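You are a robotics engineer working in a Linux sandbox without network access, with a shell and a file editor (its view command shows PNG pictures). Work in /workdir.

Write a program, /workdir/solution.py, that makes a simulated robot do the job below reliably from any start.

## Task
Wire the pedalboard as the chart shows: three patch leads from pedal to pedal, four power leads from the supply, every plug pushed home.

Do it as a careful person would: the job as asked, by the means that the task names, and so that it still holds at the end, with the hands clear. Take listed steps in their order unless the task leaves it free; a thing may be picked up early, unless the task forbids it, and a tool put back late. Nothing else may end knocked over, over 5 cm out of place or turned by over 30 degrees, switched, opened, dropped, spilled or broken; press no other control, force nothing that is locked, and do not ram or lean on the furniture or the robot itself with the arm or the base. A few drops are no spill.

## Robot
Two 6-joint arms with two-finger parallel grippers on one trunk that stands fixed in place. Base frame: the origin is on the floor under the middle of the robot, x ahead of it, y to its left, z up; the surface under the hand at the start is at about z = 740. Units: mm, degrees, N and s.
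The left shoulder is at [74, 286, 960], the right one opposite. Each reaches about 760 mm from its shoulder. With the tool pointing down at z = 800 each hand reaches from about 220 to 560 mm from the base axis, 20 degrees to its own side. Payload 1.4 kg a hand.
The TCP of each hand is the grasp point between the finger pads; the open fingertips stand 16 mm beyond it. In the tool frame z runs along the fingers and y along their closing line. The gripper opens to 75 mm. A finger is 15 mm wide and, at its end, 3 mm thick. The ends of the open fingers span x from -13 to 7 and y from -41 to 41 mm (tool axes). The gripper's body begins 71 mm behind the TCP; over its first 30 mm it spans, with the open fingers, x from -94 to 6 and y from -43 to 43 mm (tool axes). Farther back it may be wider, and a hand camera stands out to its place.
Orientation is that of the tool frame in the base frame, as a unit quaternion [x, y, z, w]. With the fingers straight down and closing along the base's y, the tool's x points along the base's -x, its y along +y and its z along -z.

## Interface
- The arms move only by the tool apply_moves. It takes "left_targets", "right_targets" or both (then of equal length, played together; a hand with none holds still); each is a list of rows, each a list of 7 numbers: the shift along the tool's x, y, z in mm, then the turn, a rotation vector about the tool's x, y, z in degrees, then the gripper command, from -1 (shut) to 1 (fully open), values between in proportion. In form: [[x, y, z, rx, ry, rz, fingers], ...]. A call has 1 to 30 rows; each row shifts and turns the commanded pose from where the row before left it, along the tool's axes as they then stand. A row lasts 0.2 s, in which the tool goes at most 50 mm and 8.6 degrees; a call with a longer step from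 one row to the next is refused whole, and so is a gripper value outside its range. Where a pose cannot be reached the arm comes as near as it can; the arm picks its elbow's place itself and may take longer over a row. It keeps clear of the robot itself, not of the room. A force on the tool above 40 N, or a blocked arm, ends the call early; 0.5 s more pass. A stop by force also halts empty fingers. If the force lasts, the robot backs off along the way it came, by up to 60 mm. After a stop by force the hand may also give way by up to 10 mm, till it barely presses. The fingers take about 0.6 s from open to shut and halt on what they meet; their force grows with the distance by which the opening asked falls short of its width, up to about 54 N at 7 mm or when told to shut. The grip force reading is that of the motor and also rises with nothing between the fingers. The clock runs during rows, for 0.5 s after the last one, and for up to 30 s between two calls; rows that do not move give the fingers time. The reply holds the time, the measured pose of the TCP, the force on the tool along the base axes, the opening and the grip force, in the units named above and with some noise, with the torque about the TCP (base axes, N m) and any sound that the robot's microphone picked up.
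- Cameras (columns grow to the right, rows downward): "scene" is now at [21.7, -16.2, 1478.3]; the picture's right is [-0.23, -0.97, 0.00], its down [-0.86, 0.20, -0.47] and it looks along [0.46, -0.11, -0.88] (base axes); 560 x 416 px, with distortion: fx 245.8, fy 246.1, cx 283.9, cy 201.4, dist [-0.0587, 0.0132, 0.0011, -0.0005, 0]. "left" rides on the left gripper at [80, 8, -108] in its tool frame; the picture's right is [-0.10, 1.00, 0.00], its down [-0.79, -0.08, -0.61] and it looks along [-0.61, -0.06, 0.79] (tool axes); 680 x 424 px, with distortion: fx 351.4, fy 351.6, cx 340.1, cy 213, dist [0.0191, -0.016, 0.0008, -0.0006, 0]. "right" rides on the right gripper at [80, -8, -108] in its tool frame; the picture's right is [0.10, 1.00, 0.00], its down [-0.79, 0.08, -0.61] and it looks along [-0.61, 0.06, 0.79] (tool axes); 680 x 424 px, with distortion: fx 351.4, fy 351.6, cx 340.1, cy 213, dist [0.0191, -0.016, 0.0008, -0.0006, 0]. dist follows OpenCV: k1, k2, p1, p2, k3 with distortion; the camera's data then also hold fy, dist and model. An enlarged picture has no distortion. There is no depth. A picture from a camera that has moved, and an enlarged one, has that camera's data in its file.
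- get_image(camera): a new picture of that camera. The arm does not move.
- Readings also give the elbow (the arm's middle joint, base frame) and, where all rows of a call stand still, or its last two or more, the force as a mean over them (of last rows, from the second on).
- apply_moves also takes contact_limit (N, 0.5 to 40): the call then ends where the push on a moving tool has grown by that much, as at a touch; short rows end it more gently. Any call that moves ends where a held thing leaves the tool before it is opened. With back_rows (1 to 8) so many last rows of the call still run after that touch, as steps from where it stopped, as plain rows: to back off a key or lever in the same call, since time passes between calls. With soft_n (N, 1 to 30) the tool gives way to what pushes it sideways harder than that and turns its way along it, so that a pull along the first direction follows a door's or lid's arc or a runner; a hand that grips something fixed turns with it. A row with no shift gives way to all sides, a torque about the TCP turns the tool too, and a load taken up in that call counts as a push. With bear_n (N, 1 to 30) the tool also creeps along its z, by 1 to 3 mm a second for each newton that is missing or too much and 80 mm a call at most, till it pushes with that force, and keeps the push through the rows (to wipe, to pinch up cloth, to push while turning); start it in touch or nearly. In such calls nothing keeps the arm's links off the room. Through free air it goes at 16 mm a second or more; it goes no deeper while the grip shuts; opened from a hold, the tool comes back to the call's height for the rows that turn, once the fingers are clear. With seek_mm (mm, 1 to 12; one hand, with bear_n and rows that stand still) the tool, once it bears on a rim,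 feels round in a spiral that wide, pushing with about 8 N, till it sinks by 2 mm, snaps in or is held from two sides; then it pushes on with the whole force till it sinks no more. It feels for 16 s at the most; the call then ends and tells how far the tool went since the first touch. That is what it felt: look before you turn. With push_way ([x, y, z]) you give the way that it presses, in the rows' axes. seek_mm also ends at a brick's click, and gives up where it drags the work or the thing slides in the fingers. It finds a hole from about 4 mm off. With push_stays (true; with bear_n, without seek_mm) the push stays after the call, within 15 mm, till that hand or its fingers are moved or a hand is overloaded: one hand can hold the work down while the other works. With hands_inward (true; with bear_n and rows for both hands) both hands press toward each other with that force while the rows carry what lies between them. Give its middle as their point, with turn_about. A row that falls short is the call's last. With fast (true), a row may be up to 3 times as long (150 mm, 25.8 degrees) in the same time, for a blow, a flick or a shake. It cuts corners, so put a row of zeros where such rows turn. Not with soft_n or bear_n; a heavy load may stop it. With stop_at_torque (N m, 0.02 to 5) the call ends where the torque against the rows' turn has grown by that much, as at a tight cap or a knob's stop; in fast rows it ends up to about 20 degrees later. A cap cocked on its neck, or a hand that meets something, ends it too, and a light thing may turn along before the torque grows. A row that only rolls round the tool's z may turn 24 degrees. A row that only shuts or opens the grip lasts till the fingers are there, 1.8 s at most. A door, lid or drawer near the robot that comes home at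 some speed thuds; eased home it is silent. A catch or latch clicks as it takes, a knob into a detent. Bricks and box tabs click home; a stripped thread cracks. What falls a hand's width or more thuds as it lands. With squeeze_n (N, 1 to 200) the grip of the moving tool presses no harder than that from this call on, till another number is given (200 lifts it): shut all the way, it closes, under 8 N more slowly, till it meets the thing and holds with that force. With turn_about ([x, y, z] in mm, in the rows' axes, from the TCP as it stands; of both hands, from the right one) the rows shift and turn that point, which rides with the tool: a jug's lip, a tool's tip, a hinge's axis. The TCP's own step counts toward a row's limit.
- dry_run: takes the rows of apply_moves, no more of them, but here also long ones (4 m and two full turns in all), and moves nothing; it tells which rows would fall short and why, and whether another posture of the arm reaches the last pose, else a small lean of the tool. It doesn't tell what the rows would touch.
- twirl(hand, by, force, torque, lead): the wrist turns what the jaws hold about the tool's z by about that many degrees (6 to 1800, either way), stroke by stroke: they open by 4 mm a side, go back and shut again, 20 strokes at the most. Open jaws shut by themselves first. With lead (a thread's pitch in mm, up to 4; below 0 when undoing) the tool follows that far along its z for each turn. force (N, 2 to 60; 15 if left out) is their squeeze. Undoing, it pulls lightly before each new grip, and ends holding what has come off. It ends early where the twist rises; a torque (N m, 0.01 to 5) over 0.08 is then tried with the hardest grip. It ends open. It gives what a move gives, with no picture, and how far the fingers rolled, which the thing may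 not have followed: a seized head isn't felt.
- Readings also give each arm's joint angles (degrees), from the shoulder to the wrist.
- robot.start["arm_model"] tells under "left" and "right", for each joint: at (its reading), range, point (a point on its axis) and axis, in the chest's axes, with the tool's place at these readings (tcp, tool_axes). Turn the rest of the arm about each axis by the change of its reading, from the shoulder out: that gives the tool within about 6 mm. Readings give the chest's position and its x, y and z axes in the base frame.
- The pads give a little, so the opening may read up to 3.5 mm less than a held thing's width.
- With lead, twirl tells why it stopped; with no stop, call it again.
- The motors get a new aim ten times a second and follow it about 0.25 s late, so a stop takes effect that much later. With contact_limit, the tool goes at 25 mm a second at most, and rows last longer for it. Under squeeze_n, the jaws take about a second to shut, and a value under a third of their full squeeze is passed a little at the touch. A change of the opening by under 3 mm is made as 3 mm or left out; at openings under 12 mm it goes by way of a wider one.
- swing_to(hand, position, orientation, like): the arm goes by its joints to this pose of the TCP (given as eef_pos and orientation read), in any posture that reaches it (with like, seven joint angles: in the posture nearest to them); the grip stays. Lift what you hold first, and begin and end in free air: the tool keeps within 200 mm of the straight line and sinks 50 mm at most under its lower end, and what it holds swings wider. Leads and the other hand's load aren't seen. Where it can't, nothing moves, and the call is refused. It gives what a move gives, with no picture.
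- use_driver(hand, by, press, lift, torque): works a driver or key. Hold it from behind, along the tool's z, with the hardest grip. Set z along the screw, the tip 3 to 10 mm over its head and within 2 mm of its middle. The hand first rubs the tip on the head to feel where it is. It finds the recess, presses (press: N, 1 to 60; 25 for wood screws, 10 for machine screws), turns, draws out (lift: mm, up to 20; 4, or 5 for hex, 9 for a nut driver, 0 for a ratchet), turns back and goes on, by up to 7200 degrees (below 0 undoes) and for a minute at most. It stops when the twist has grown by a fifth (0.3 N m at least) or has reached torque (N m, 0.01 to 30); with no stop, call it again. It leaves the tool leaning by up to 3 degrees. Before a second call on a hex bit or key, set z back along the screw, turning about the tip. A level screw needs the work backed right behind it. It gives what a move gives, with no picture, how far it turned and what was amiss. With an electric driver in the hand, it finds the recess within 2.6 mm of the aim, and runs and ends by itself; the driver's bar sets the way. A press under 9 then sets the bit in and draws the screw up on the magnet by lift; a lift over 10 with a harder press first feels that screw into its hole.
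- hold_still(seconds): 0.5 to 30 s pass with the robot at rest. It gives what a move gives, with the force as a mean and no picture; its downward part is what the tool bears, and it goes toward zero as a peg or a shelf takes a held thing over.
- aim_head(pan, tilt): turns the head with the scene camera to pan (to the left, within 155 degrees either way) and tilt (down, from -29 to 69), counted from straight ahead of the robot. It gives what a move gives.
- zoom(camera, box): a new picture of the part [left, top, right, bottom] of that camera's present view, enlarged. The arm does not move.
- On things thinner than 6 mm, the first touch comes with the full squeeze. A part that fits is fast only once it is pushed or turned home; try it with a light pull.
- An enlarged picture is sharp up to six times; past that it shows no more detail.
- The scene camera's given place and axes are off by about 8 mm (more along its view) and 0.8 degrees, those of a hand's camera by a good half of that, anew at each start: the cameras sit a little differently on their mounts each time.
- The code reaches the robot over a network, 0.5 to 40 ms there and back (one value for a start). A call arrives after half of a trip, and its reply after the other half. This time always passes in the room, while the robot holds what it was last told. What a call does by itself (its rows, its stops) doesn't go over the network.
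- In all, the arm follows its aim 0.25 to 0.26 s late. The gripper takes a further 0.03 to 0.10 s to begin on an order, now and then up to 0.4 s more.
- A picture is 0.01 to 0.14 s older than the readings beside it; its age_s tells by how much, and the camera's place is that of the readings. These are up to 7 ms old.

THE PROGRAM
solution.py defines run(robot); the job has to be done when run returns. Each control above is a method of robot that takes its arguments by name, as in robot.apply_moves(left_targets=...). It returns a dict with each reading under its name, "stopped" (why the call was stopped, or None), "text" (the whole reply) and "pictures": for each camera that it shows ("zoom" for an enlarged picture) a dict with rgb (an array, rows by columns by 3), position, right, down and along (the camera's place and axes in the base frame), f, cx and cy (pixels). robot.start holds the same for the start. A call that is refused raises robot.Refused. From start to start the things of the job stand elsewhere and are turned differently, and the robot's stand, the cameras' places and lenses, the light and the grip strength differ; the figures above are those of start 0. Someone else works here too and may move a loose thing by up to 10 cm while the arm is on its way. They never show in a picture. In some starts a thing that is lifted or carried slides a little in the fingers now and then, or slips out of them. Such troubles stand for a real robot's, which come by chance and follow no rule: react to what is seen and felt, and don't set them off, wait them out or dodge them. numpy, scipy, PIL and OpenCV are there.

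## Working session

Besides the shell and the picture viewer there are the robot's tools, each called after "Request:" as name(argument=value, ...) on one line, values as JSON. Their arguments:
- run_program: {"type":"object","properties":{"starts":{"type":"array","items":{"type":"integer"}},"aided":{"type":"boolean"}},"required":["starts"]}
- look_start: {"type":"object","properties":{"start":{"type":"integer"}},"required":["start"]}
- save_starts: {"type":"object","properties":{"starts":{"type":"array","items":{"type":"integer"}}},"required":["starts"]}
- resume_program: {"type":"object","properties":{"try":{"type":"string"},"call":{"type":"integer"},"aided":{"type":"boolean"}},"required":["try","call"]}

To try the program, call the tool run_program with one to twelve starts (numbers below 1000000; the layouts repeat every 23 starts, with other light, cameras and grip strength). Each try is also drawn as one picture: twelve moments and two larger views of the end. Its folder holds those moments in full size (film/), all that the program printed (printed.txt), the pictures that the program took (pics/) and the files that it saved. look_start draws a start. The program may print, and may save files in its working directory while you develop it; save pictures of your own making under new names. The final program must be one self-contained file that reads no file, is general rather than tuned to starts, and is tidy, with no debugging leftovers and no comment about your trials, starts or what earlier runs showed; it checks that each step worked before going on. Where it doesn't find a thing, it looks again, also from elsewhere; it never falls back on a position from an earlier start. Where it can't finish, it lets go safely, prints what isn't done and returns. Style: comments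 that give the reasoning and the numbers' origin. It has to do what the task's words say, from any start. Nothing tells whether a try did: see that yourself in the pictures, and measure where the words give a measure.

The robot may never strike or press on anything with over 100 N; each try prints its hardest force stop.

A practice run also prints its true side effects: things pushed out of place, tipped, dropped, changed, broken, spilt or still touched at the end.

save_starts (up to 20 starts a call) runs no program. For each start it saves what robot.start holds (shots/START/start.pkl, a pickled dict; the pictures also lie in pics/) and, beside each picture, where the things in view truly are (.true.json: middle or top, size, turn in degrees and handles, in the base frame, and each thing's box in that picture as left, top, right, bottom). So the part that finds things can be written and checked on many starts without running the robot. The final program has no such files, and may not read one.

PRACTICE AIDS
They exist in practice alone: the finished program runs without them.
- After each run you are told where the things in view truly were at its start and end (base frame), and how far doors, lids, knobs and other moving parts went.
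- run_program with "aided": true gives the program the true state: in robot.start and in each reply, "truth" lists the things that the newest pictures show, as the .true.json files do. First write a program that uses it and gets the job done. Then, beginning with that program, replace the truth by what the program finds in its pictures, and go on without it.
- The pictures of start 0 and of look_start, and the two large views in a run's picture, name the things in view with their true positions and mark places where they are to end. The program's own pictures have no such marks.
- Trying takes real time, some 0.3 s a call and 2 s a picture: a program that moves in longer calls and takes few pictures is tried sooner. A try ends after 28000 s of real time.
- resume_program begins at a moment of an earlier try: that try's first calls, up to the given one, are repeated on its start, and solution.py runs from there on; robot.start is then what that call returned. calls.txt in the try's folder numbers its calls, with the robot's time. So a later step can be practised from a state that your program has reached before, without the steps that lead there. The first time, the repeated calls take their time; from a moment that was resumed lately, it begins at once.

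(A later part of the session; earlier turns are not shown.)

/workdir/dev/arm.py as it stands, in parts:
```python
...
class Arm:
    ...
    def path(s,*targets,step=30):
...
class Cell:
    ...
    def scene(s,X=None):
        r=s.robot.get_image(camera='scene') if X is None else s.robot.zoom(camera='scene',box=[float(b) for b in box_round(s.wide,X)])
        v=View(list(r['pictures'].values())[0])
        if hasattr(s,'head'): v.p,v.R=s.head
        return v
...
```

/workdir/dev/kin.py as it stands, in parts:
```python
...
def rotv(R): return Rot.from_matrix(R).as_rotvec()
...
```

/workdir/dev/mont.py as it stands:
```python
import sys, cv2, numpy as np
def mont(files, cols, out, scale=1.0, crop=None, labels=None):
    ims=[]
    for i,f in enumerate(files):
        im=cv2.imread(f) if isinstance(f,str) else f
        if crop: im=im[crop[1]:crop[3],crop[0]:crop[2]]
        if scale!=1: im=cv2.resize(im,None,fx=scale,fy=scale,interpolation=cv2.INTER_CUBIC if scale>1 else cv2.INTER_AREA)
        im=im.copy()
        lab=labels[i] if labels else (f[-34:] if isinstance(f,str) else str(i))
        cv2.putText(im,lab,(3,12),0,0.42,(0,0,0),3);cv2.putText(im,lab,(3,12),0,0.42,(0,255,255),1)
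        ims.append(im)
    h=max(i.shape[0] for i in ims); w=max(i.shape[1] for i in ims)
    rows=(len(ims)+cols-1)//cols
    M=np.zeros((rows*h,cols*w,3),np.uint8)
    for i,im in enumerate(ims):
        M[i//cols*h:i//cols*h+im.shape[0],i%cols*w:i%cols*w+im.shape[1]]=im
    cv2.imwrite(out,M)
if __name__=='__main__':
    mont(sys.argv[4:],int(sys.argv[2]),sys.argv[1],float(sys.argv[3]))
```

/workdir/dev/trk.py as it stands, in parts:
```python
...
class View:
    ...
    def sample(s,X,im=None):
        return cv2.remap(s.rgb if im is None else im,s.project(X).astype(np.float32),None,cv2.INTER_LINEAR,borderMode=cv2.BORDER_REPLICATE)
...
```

Request:
run_program(starts=[12,13,14,15,16,17,18,19,20,21,22])

```text
start 12: the program ran to its end; ended at 9 s after 7 calls; force stops 0; side effects: none; picture: runs/021_start12/film.png
truly, at the start (base frame, mm): orange patch lead middle [268.0, 303.0, 743.0]; orange patch plug middle [257.0, 405.0, 746.0], turned -153.0 degrees; orange patch plug middle [279.0, 200.0, 746.0], turned -153.0 degrees; orange patch lead middle [261.0, -47.0, 743.0]; orange patch plug middle [280.0, 54.0, 746.0], turned -170.0 degrees; orange patch plug middle [242.0, -148.0, 746.0], turned -170.0 degrees; blue patch lead middle [218.0, 216.0, 743.0]; blue patch plug middle [216.0, 396.0, 746.0], turned -161.0 degrees; blue patch plug middle [220.0, 36.0, 746.0], turned -161.0 degrees; black power lead middle [324.0, 257.0, 742.0]; black power plug middle [316.0, 409.0, 745.0], turned -167.0 degrees; black power plug middle [336.0, 105.0, 745.0], turned -166.0 degrees; white power lead middle [324.0, -60.0, 742.0]; white power plug middle [324.0, 50.0, 745.0], turned -167.0 degrees; white power plug middle [324.0, -168.0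, 745.0], turned -168.0 degrees; white power lead middle [356.0, 329.0, 742.0]
truly, at the end (base frame, mm): orange patch lead middle [268.0, 303.0, 743.0]; orange patch plug middle [257.0, 405.0, 746.0], turned -153.0 degrees; orange patch plug middle [279.0, 200.0, 746.0], turned -153.0 degrees; orange patch lead middle [261.0, -47.0, 743.0]; orange patch plug middle [280.0, 54.0, 746.0], turned -170.0 degrees; orange patch plug middle [242.0, -148.0, 746.0], turned -170.0 degrees; blue patch lead middle [218.0, 216.0, 743.0]; blue patch plug middle [216.0, 396.0, 746.0], turned -161.0 degrees; blue patch plug middle [220.0, 36.0, 746.0], turned -161.0 degrees; black power lead middle [324.0, 257.0, 742.0]; black power plug middle [316.0, 409.0, 745.0], turned -167.0 degrees; black power plug middle [336.0, 105.0, 745.0], turned -166.0 degrees; white power lead middle [324.0, -60.0, 742.0]; white power plug middle [324.0, 50.0, 745.0], turned -167.0 degrees; white power plug middle [324.0, -168.0, 745.0], turned -168.0 degrees; white power lead middle [356.0, 329.0, 742.0]
board [429.87 152.85 781.  ] [ 0.34 -0.35 -3.14]

start 13: the program ran to its end; ended at 9 s after 7 calls; force stops 0; side effects: none; picture: runs/021_start13/film.png
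truly, at the start (base frame, mm): orange patch lead middle [285.0, 314.0, 743.0]; orange patch plug middle [265.0, 416.0, 746.0], turned -148.0 degrees; orange patch plug middle [304.0, 213.0, 746.0], turned -149.0 degrees; orange patch lead middle [297.0, -72.0, 743.0]; orange patch plug middle [317.0, 29.0, 746.0], turned -170.0 degrees; orange patch plug middle [277.0, -173.0, 746.0], turned -171.0 degrees; blue patch lead middle [264.0, 119.0, 743.0]; blue patch plug middle [261.0, 298.0, 746.0], turned -161.0 degrees; blue patch plug middle [268.0, -61.0, 746.0], turned -160.0 degrees; black power lead middle [393.0, 193.0, 745.0]; black power plug middle [363.0, 341.0, 745.0], turned -119.0 degrees; black power plug middle [444.0, 48.0, 745.0], turned -167.0 degrees; white power lead middle [371.0, -77.0, 742.0]; white power plug middle [377.0, 31.0, 745.0], turned -170.0 degrees; white power plug middle [365.0, -186.0, 745.0], turned -172.0 degrees; white power lead middle [425.0, 310.0, 742.0]
truly, at the end (base frame, mm): orange patch lead middle [285.0, 314.0, 743.0]; orange patch plug middle [265.0, 416.0, 746.0], turned -148.0 degrees; orange patch plug middle [304.0, 213.0, 746.0], turned -149.0 degrees; orange patch lead middle [297.0, -72.0, 743.0]; orange patch plug middle [317.0, 29.0, 746.0], turned -170.0 degrees; orange patch plug middle [277.0, -173.0, 746.0], turned -171.0 degrees; blue patch lead middle [264.0, 119.0, 743.0]; blue patch plug middle [261.0, 298.0, 746.0], turned -161.0 degrees; blue patch plug middle [268.0, -61.0, 746.0], turned -160.0 degrees; black power lead middle [393.0, 193.0, 745.0]; black power plug middle [363.0, 341.0, 745.0], turned -119.0 degrees; black power plug middle [444.0, 48.0, 745.0], turned -167.0 degrees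; white power lead middle [371.0, -77.0, 742.0]; white power plug middle [377.0, 31.0, 745.0], turned -170.0 degrees; white power plug middle [365.0, -186.0, 745.0], turned -172.0 degrees; white power lead middle [425.0, 310.0, 742.0]
board [477.76 115.83 781.  ] [ 0.22 -0.87 -0.14]

start 14: the program ran to its end; ended at 9 s after 7 calls; force stops 0; side effects: none; picture: runs/021_start14/film.png
truly, at the start (base frame, mm): orange patch lead middle [350.0, 329.0, 743.0]; orange patch plug middle [357.0, 432.0, 746.0], turned -163.0 degrees; orange patch plug middle [343.0, 226.0, 746.0], turned -163.0 degrees; orange patch lead middle [373.0, -1.0, 743.0]; orange patch plug middle [376.0, 102.0, 746.0], turned -161.0 degrees; orange patch plug middle [370.0, -104.0, 746.0], turned -161.0 degrees; blue patch lead middle [299.0, 128.0, 743.0]; blue patch plug middle [293.0, 308.0, 746.0], turned -160.0 degrees; blue patch plug middle [305.0, -52.0, 746.0], turned -159.0 degrees; black power lead middle [428.0, 290.0, 742.0]; black power plug middle [433.0, 442.0, 745.0], turned -172.0 degrees; black power plug middle [423.0, 138.0, 745.0], turned -171.0 degrees; white power lead middle [411.0, -64.0, 742.0]; white power plug middle [411.0, 45.0, 745.0], turned -167.0 degrees; white power plug middle [411.0, -173.0, 745.0], turned -168.0 degrees; white power lead middle [467.0, 332.0, 742.0]
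truly, at the end (base frame, mm): orange patch lead middle [350.0, 329.0, 743.0]; orange patch plug middle [357.0, 432.0, 746.0], turned -163.0 degrees; orange patch plug middle [343.0, 226.0, 746.0], turned -163.0 degrees; orange patch lead middle [373.0, -1.0, 743.0]; orange patch plug middle [376.0, 102.0, 746.0], turned -161.0 degrees; orange patch plug middle [370.0, -104.0, 746.0], turned -161.0 degrees; blue patch lead middle [299.0, 128.0, 743.0]; blue patch plug middle [293.0, 308.0, 746.0], turned -160.0 degrees; blue patch plug middle [305.0, -52.0, 746.0], turned -159.0 degrees; black power lead middle [428.0, 290.0, 742.0]; black power plug middle [433.0, 442.0, 745.0], turned -172.0 degrees; black power plug middle [423.0, 138.0, 745.0], turned -171.0 degrees; white power lead middle [411.0, -64.0, 742.0]; white power plug middle [411.0, 45.0, 745.0], turned -167.0 degrees; white power plug middle [411.0, -173.0, 745.0], turned -168.0 degrees; white power lead middle [467.0, 332.0, 742.0]
board [534.93  92.29 781.  ] [-0.46  0.5  -5.31]

start 15: the program ran to its end; ended at 8 s after 7 calls; force stops 0; side effects: none; picture: runs/021_start15/film.png
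truly, at the start (base frame, mm): orange patch lead middle [371.0, 220.0, 743.0]; orange patch plug middle [359.0, 323.0, 746.0], turned -152.0 degrees; orange patch plug middle [383.0, 118.0, 746.0], turned -153.0 degrees; orange patch lead middle [370.0, -129.0, 743.0]; orange patch plug middle [368.0, -26.0, 746.0], turned -158.0 degrees; orange patch plug middle [372.0, -232.0, 746.0], turned -158.0 degrees; blue patch lead middle [296.0, -37.0, 743.0]; blue patch plug middle [307.0, 142.0, 746.0], turned -165.0 degrees; blue patch plug middle [286.0, -217.0, 746.0], turned -165.0 degrees; black power lead middle [402.0, 159.0, 742.0]; black power plug middle [399.0, 311.0, 745.0], turned -169.0 degrees; black power plug middle [406.0, 6.0, 745.0], turned -168.0 degrees; white power lead middle [420.0, -201.0, 742.0]; white power plug middle [421.0, -92.0, 745.0], turned -167.0 degrees; white power plug middle [420.0, -310.0, 745.0], turned -168.0 degrees; white power lead middle [463.0, 230.0, 742.0]
truly, at the end (base frame, mm): orange patch lead middle [371.0, 220.0, 743.0]; orange patch plug middle [359.0, 323.0, 746.0], turned -152.0 degrees; orange patch plug middle [383.0, 118.0, 746.0], turned -153.0 degrees; orange patch lead middle [370.0, -129.0, 743.0]; orange patch plug middle [368.0, -26.0, 746.0], turned -158.0 degrees; orange patch plug middle [372.0, -232.0, 746.0], turned -158.0 degrees; blue patch lead middle [296.0, -37.0, 743.0]; blue patch plug middle [307.0, 142.0, 746.0], turned -165.0 degrees; blue patch plug middle [286.0, -217.0, 746.0], turned -165.0 degrees; black power lead middle [402.0, 159.0, 742.0]; black power plug middle [399.0, 311.0, 745.0], turned -169.0 degrees; black power plug middle [406.0, 6.0, 745.0], turned -168.0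 degrees; white power lead middle [420.0, -201.0, 742.0]; white power plug middle [421.0, -92.0, 745.0], turned -167.0 degrees; white power plug middle [420.0, -310.0, 745.0], turned -168.0 degrees; white power lead middle [463.0, 230.0, 742.0]
board [535.53  24.49 781.  ] [0.38 0.02 7.32]

start 16: the program ran to its end; ended at 9 s after 7 calls; force stops 0; side effects: none; picture: runs/021_start16/film.png
truly, at the start (base frame, mm): orange patch lead middle [241.0, 179.0, 743.0]; orange patch plug middle [234.0, 282.0, 746.0], turned -155.0 degrees; orange patch plug middle [248.0, 76.0, 746.0], turned -156.0 degrees; orange patch lead middle [265.0, -208.0, 743.0]; orange patch plug middle [263.0, -105.0, 746.0], turned -158.0 degrees; orange patch plug middle [266.0, -311.0, 746.0], turned -158.0 degrees; blue patch lead middle [217.0, -63.0, 743.0]; blue patch plug middle [208.0, 117.0, 746.0], turned -159.0 degrees; blue patch plug middle [226.0, -242.0, 746.0], turned -158.0 degrees; black power lead middle [302.0, 143.0, 742.0]; black power plug middle [275.0, 293.0, 745.0], turned -160.0 degrees; black power plug middle [328.0, -7.0, 745.0], turned -160.0 degrees; white power lead middle [329.0, -243.0, 742.0]; white power plug middle [323.0, -134.0, 745.0], turned -164.0 degrees; white power plug middle [335.0, -352.0, 745.0], turned -165.0 degrees; white power lead middle [360.0, 185.0, 742.0]
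truly, at the end (base frame, mm): orange patch lead middle [241.0, 179.0, 743.0]; orange patch plug middle [234.0, 282.0, 746.0], turned -155.0 degrees; orange patch plug middle [248.0, 76.0, 746.0], turned -156.0 degrees; orange patch lead middle [265.0, -208.0, 743.0]; orange patch plug middle [263.0, -105.0, 746.0], turned -158.0 degrees; orange patch plug middle [266.0, -311.0, 746.0], turned -158.0 degrees; blue patch lead middle [217.0, -63.0, 743.0]; blue patch plug middle [208.0, 117.0, 746.0], turned -159.0 degrees; blue patch plug middle [226.0, -242.0, 746.0], turned -158.0 degrees; black power lead middle [302.0, 143.0, 742.0]; black power plug middle [275.0, 293.0, 745.0], turned -160.0 degrees; black power plug middle [328.0, -7.0, 745.0], turned -160.0 degrees; white power lead middle [329.0, -243.0, 742.0]; white power plug middle [323.0, -134.0, 745.0], turned -164.0 degrees; white power plug middle [335.0, -352.0, 745.0], turned -165.0 degrees; white power lead middle [360.0, 185.0, 742.0]
board [431.87 -10.73 781.  ] [ 0.56 -0.62  5.35]

start 17: the program ran to its end; ended at 8 s after 7 calls; force stops 0; side effects: none; picture: runs/021_start17/film.png
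truly, at the start (base frame, mm): orange patch lead middle [329.0, 265.0, 743.0]; orange patch plug middle [311.0, 367.0, 746.0], turned -149.0 degrees; orange patch plug middle [346.0, 164.0, 746.0], turned -150.0 degrees; orange patch lead middle [332.0, -108.0, 743.0]; orange patch plug middle [353.0, -7.0, 746.0], turned -170.0 degrees; orange patch plug middle [311.0, -209.0, 746.0], turned -171.0 degrees; blue patch lead middle [304.0, 61.0, 743.0]; blue patch plug middle [304.0, 241.0, 746.0], turned -162.0 degrees; blue patch plug middle [304.0, -119.0, 746.0], turned -161.0 degrees; black power lead middle [476.0, 149.0, 742.0]; black power plug middle [483.0, 301.0, 745.0], turned -173.0 degrees; black power plug middle [469.0, -3.0, 745.0], turned -172.0 degrees; white power lead middle [395.0, -25.0, 742.0]; white power plug middle [364.0, 80.0, 745.0], turned -150.0 degrees; white power plug middle [426.0, -129.0, 745.0], turned -152.0 degrees; white power lead middle [415.0, 281.0, 742.0]
truly, at the end (base frame, mm): orange patch lead middle [329.0, 265.0, 743.0]; orange patch plug middle [311.0, 367.0, 746.0], turned -149.0 degrees; orange patch plug middle [346.0, 164.0, 746.0], turned -150.0 degrees; orange patch lead middle [332.0, -108.0, 743.0]; orange patch plug middle [353.0, -7.0, 746.0], turned -170.0 degrees; orange patch plug middle [311.0, -209.0, 746.0], turned -171.0 degrees; blue patch lead middle [304.0, 61.0, 743.0]; blue patch plug middle [304.0, 241.0, 746.0], turned -162.0 degrees; blue patch plug middle [304.0, -119.0, 746.0], turned -161.0 degrees; black power lead middle [476.0, 149.0, 742.0]; black power plug middle [483.0, 301.0, 745.0], turned -173.0 degrees; black power plug middle [469.0, -3.0, 745.0], turned -172.0 degrees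; white power lead middle [395.0, -25.0, 742.0]; white power plug middle [364.0, 80.0, 745.0], turned -150.0 degrees; white power plug middle [426.0, -129.0, 745.0], turned -152.0 degrees; white power lead middle [415.0, 281.0, 742.0]
board [547.38  42.22 781.  ] [-0.   -0.56 -1.68]

start 18: the program ran to its end; ended at 8 s after 7 calls; force stops 0; side effects: none; picture: runs/021_start18/film.png
truly, at the start (base frame, mm): orange patch lead middle [291.0, 219.0, 743.0]; orange patch plug middle [301.0, 321.0, 746.0], turned -165.0 degrees; orange patch plug middle [280.0, 116.0, 746.0], turned -165.0 degrees; orange patch lead middle [325.0, -130.0, 743.0]; orange patch plug middle [328.0, -27.0, 746.0], turned -161.0 degrees; orange patch plug middle [322.0, -233.0, 746.0], turned -161.0 degrees; blue patch lead middle [234.0, 126.0, 743.0]; blue patch plug middle [231.0, 306.0, 746.0], turned -161.0 degrees; blue patch plug middle [238.0, -54.0, 746.0], turned -160.0 degrees; black power lead middle [405.0, 115.0, 742.0]; black power plug middle [372.0, 262.0, 745.0], turned -156.0 degrees; black power plug middle [448.0, -32.0, 745.0], turned -155.0 degrees; white power lead middle [310.0, -55.0, 742.0]; white power plug middle [342.0, 49.0, 745.0], turned 176.0 degrees; white power plug middle [278.0, -159.0, 745.0], turned 175.0 degrees; white power lead middle [442.0, 209.0, 742.0]
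truly, at the end (base frame, mm): orange patch lead middle [291.0, 219.0, 743.0]; orange patch plug middle [301.0, 321.0, 746.0], turned -165.0 degrees; orange patch plug middle [280.0, 116.0, 746.0], turned -165.0 degrees; orange patch lead middle [325.0, -130.0, 743.0]; orange patch plug middle [328.0, -27.0, 746.0], turned -161.0 degrees; orange patch plug middle [322.0, -233.0, 746.0], turned -161.0 degrees; blue patch lead middle [234.0, 126.0, 743.0]; blue patch plug middle [231.0, 306.0, 746.0], turned -161.0 degrees; blue patch plug middle [238.0, -54.0, 746.0], turned -160.0 degrees; black power lead middle [405.0, 115.0, 742.0]; black power plug middle [372.0, 262.0, 745.0], turned -156.0 degrees; black power plug middle [448.0, -32.0, 745.0], turned -155.0 degrees; white power lead middle [310.0, -55.0, 742.0]; white power plug middle [342.0, 49.0, 745.0], turned 176.0 degrees; white power plug middle [278.0, -159.0, 745.0], turned 175.0 degrees; white power lead middle [442.0, 209.0, 742.0]
board [515.28 -22.32 781.  ] [-0.19 -0.45  2.31]

start 19: the program ran to its end; ended at 8 s after 7 calls; force stops 0; side effects: none; picture: runs/021_start19/film.png
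truly, at the start (base frame, mm): orange patch lead middle [315.0, 174.0, 743.0]; orange patch plug middle [314.0, 277.0, 746.0], turned -158.0 degrees; orange patch plug middle [317.0, 71.0, 746.0], turned -158.0 degrees; orange patch lead middle [294.0, -169.0, 743.0]; orange patch plug middle [314.0, -68.0, 746.0], turned -170.0 degrees; orange patch plug middle [275.0, -270.0, 746.0], turned -170.0 degrees; blue patch lead middle [248.0, 14.0, 743.0]; blue patch plug middle [250.0, 194.0, 746.0], turned -163.0 degrees; blue patch plug middle [245.0, -166.0, 746.0], turned -162.0 degrees; black power lead middle [358.0, 193.0, 742.0]; black power plug middle [344.0, 344.0, 745.0], turned -165.0 degrees; black power plug middle [372.0, 41.0, 745.0], turned -165.0 degrees; white power lead middle [366.0, -123.0, 742.0]; white power plug middle [370.0, -14.0, 745.0], turned -169.0 degrees; white power plug middle [363.0, -231.0, 745.0], turned -170.0 degrees; white power lead middle [404.0, 218.0, 742.0]
truly, at the end (base frame, mm): orange patch lead middle [315.0, 174.0, 743.0]; orange patch plug middle [314.0, 277.0, 746.0], turned -158.0 degrees; orange patch plug middle [317.0, 71.0, 746.0], turned -158.0 degrees; orange patch lead middle [294.0, -169.0, 743.0]; orange patch plug middle [314.0, -68.0, 746.0], turned -170.0 degrees; orange patch plug middle [275.0, -270.0, 746.0], turned -170.0 degrees; blue patch lead middle [248.0, 14.0, 743.0]; blue patch plug middle [250.0, 194.0, 746.0], turned -163.0 degrees; blue patch plug middle [245.0, -166.0, 746.0], turned -162.0 degrees; black power lead middle [358.0, 193.0, 742.0]; black power plug middle [344.0, 344.0, 745.0], turned -165.0 degrees; black power plug middle [372.0, 41.0, 745.0], turned -165.0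 degrees; white power lead middle [366.0, -123.0, 742.0]; white power plug middle [370.0, -14.0, 745.0], turned -169.0 degrees; white power plug middle [363.0, -231.0, 745.0], turned -170.0 degrees; white power lead middle [404.0, 218.0, 742.0]
board [474.64  38.69 781.  ] [-0.19 -0.63 -3.52]

start 20: the program ran to its end; ended at 8 s after 7 calls; force stops 0; side effects: none; picture: runs/021_start20/film.png
truly, at the start (base frame, mm): orange patch lead middle [299.0, 186.0, 743.0]; orange patch plug middle [312.0, 288.0, 746.0], turned -166.0 degrees; orange patch plug middle [287.0, 84.0, 746.0], turned -166.0 degrees; orange patch lead middle [298.0, -113.0, 743.0]; orange patch plug middle [298.0, -10.0, 746.0], turned -159.0 degrees; orange patch plug middle [298.0, -216.0, 746.0], turned -159.0 degrees; blue patch lead middle [270.0, 72.0, 743.0]; blue patch plug middle [276.0, 252.0, 746.0], turned -164.0 degrees; blue patch plug middle [265.0, -108.0, 746.0], turned -163.0 degrees; black power lead middle [358.0, 169.0, 742.0]; black power plug middle [362.0, 321.0, 745.0], turned -172.0 degrees; black power plug middle [353.0, 17.0, 745.0], turned -171.0 degrees; white power lead middle [348.0, -159.0, 742.0]; white power plug middle [365.0, -51.0, 745.0], turned -176.0 degrees; white power plug middle [330.0, -266.0, 745.0], turned -177.0 degrees; white power lead middle [430.0, 212.0, 742.0]
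truly, at the end (base frame, mm): orange patch lead middle [299.0, 186.0, 743.0]; orange patch plug middle [312.0, 288.0, 746.0], turned -166.0 degrees; orange patch plug middle [287.0, 84.0, 746.0], turned -166.0 degrees; orange patch lead middle [298.0, -113.0, 743.0]; orange patch plug middle [298.0, -10.0, 746.0], turned -159.0 degrees; orange patch plug middle [298.0, -216.0, 746.0], turned -159.0 degrees; blue patch lead middle [270.0, 72.0, 743.0]; blue patch plug middle [276.0, 252.0, 746.0], turned -164.0 degrees; blue patch plug middle [265.0, -108.0, 746.0], turned -163.0 degrees; black power lead middle [358.0, 169.0, 742.0]; black power plug middle [362.0, 321.0, 745.0], turned -172.0 degrees; black power plug middle [353.0, 17.0, 745.0], turned -171.0 degrees; white power lead middle [348.0, -159.0, 742.0]; white power plug middle [365.0, -51.0, 745.0], turned -176.0 degrees; white power plug middle [330.0, -266.0, 745.0], turned -177.0 degrees; white power lead middle [430.0, 212.0, 742.0]
board [513.61  13.97 781.  ] [ 0.23 -0.49 -0.62]

start 21: the program ran to its end; ended at 8 s after 7 calls; force stops 0; side effects: none; picture: runs/021_start21/film.png
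truly, at the start (base frame, mm): orange patch lead middle [418.0, 115.0, 743.0]; orange patch plug middle [416.0, 218.0, 746.0], turned -158.0 degrees; orange patch plug middle [420.0, 12.0, 746.0], turned -158.0 degrees; orange patch lead middle [410.0, -218.0, 743.0]; orange patch plug middle [427.0, -116.0, 746.0], turned -169.0 degrees; orange patch plug middle [393.0, -319.0, 746.0], turned -169.0 degrees; blue patch lead middle [354.0, 91.0, 743.0]; blue patch plug middle [372.0, 270.0, 746.0], turned -168.0 degrees; blue patch plug middle [336.0, -88.0, 746.0], turned -167.0 degrees; black power lead middle [460.0, 135.0, 742.0]; black power plug middle [450.0, 287.0, 745.0], turned -166.0 degrees; black power plug middle [471.0, -17.0, 745.0], turned -166.0 degrees; white power lead middle [455.0, -233.0, 742.0]; white power plug middle [464.0, -125.0, 745.0], turned -172.0 degrees; white power plug middle [445.0, -342.0, 745.0], turned -173.0 degrees; white power lead middle [500.0, 160.0, 742.0]
truly, at the end (base frame, mm): orange patch lead middle [418.0, 115.0, 743.0]; orange patch plug middle [416.0, 218.0, 746.0], turned -158.0 degrees; orange patch plug middle [420.0, 12.0, 746.0], turned -158.0 degrees; orange patch lead middle [410.0, -218.0, 743.0]; orange patch plug middle [427.0, -116.0, 746.0], turned -169.0 degrees; orange patch plug middle [393.0, -319.0, 746.0], turned -169.0 degrees; blue patch lead middle [354.0, 91.0, 743.0]; blue patch plug middle [372.0, 270.0, 746.0], turned -168.0 degrees; blue patch plug middle [336.0, -88.0, 746.0], turned -167.0 degrees; black power lead middle [460.0, 135.0, 742.0]; black power plug middle [450.0, 287.0, 745.0], turned -166.0 degrees; black power plug middle [471.0, -17.0, 745.0], turned -166.0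 degrees; white power lead middle [455.0, -233.0, 742.0]; white power plug middle [464.0, -125.0, 745.0], turned -172.0 degrees; white power plug middle [445.0, -342.0, 745.0], turned -173.0 degrees; white power lead middle [500.0, 160.0, 742.0]
board [554.32  -6.57 781.  ] [ 0.13 -0.39 -0.73]

start 22: the program ran to its end; ended at 8 s after 7 calls; force stops 0; side effects: none; picture: runs/021_start22/film.png
truly, at the start (base frame, mm): orange patch lead middle [304.0, 227.0, 743.0]; orange patch plug middle [309.0, 330.0, 746.0], turned -162.0 degrees; orange patch plug middle [300.0, 124.0, 746.0], turned -162.0 degrees; orange patch lead middle [310.0, -64.0, 743.0]; orange patch plug middle [312.0, 39.0, 746.0], turned -160.0 degrees; orange patch plug middle [308.0, -167.0, 746.0], turned -160.0 degrees; blue patch lead middle [248.0, 115.0, 743.0]; blue patch plug middle [245.0, 295.0, 746.0], turned -161.0 degrees; blue patch plug middle [250.0, -65.0, 746.0], turned -160.0 degrees; black power lead middle [385.0, 94.0, 745.0]; black power plug middle [383.0, 245.0, 745.0], turned -169.0 degrees; black power plug middle [412.0, -58.0, 745.0], turned -173.0 degrees; white power lead middle [330.0, -151.0, 742.0]; white power plug middle [338.0, -42.0, 745.0], turned -171.0 degrees; white power plug middle [322.0, -259.0, 745.0], turned -173.0 degrees; white power lead middle [398.0, 213.0, 742.0]
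truly, at the end (base frame, mm): orange patch lead middle [304.0, 227.0, 743.0]; orange patch plug middle [309.0, 330.0, 746.0], turned -162.0 degrees; orange patch plug middle [300.0, 124.0, 746.0], turned -162.0 degrees; orange patch lead middle [310.0, -64.0, 743.0]; orange patch plug middle [312.0, 39.0, 746.0], turned -160.0 degrees; orange patch plug middle [308.0, -167.0, 746.0], turned -160.0 degrees; blue patch lead middle [248.0, 115.0, 743.0]; blue patch plug middle [245.0, 295.0, 746.0], turned -161.0 degrees; blue patch plug middle [250.0, -65.0, 746.0], turned -160.0 degrees; black power lead middle [385.0, 94.0, 745.0]; black power plug middle [383.0, 245.0, 745.0], turned -169.0 degrees; black power plug middle [412.0, -58.0, 745.0], turned -173.0 degrees; white power lead middle [330.0, -151.0, 742.0]; white power plug middle [338.0, -42.0, 745.0], turned -171.0 degrees; white power plug middle [322.0, -259.0, 745.0], turned -173.0 degrees; white power lead middle [398.0, 213.0, 742.0]
board [476.35  53.74 781.  ] [-0.21  0.42 -5.74]
```

```bash
cd /workdir; cat > dev/sc.py <<'EOF'
import sys,os; os.environ['OMP_NUM_THREADS']=os.environ['OPENBLAS_NUM_THREADS']='1'
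sys.path.insert(0,'/workdir/dev')
from arm import *
from mont import mont
import pickle,glob
def load(n):
    return pickle.load(open(glob.glob(f'/workdir/runs/02[01]_start{n}/scene.pkl')[0],'rb'))
def ortho(vs):
    x,y=np.mgrid[10:-321:-1,430:-431:-1]
    X=np.dstack([x,y,0*x-36]).astype(float)
    return np.where((y>0)[...,None],vs[1].sample(X),vs[0].sample(X))
if __name__=='__main__':
    ims=[ortho(load(n)[2])[...,::-1] for n in range(23)]
    mont(ims[:12],2,'/workdir/dev/m1.png',0.85,labels=[str(i) for i in range(12)])
    mont(ims[12:],2,'/workdir/dev/m2.png',0.85,labels=[str(i) for i in range(12,23)])
    for n in range(23): b=load(n)[0]; print(n,b[0][:2].round(),round(np.degrees(rotv(b[1])[2])),end='; ')
EOF
python3 dev/sc.py
```

```text
0 [ 503. -102.] 3; 1 [478.  -4.] 5; 2 [390. -62.] -1; 3 [479.  29.] -5; 4 [508.  -0.] 3; 5 [523.  23.] -4; 6 [501.   9.] 7; 7 [508. 113.] -4; 8 [556.  87.] -1; 9 [520. 107.] 0; 10 [489. -23.] -5; 11 [536. -66.] 10; 12 [430. 153.] -3; 13 [478. 116.] 0; 14 [535.  92.] -5; 15 [536.  24.] 7; 16 [432. -11.] 5; 17 [547.  42.] -2; 18 [515. -22.] 2; 19 [475.  39.] -4; 20 [514.  14.] -1; 21 [554.  -7.] -1; 22 [476.  54.] -6; 
```

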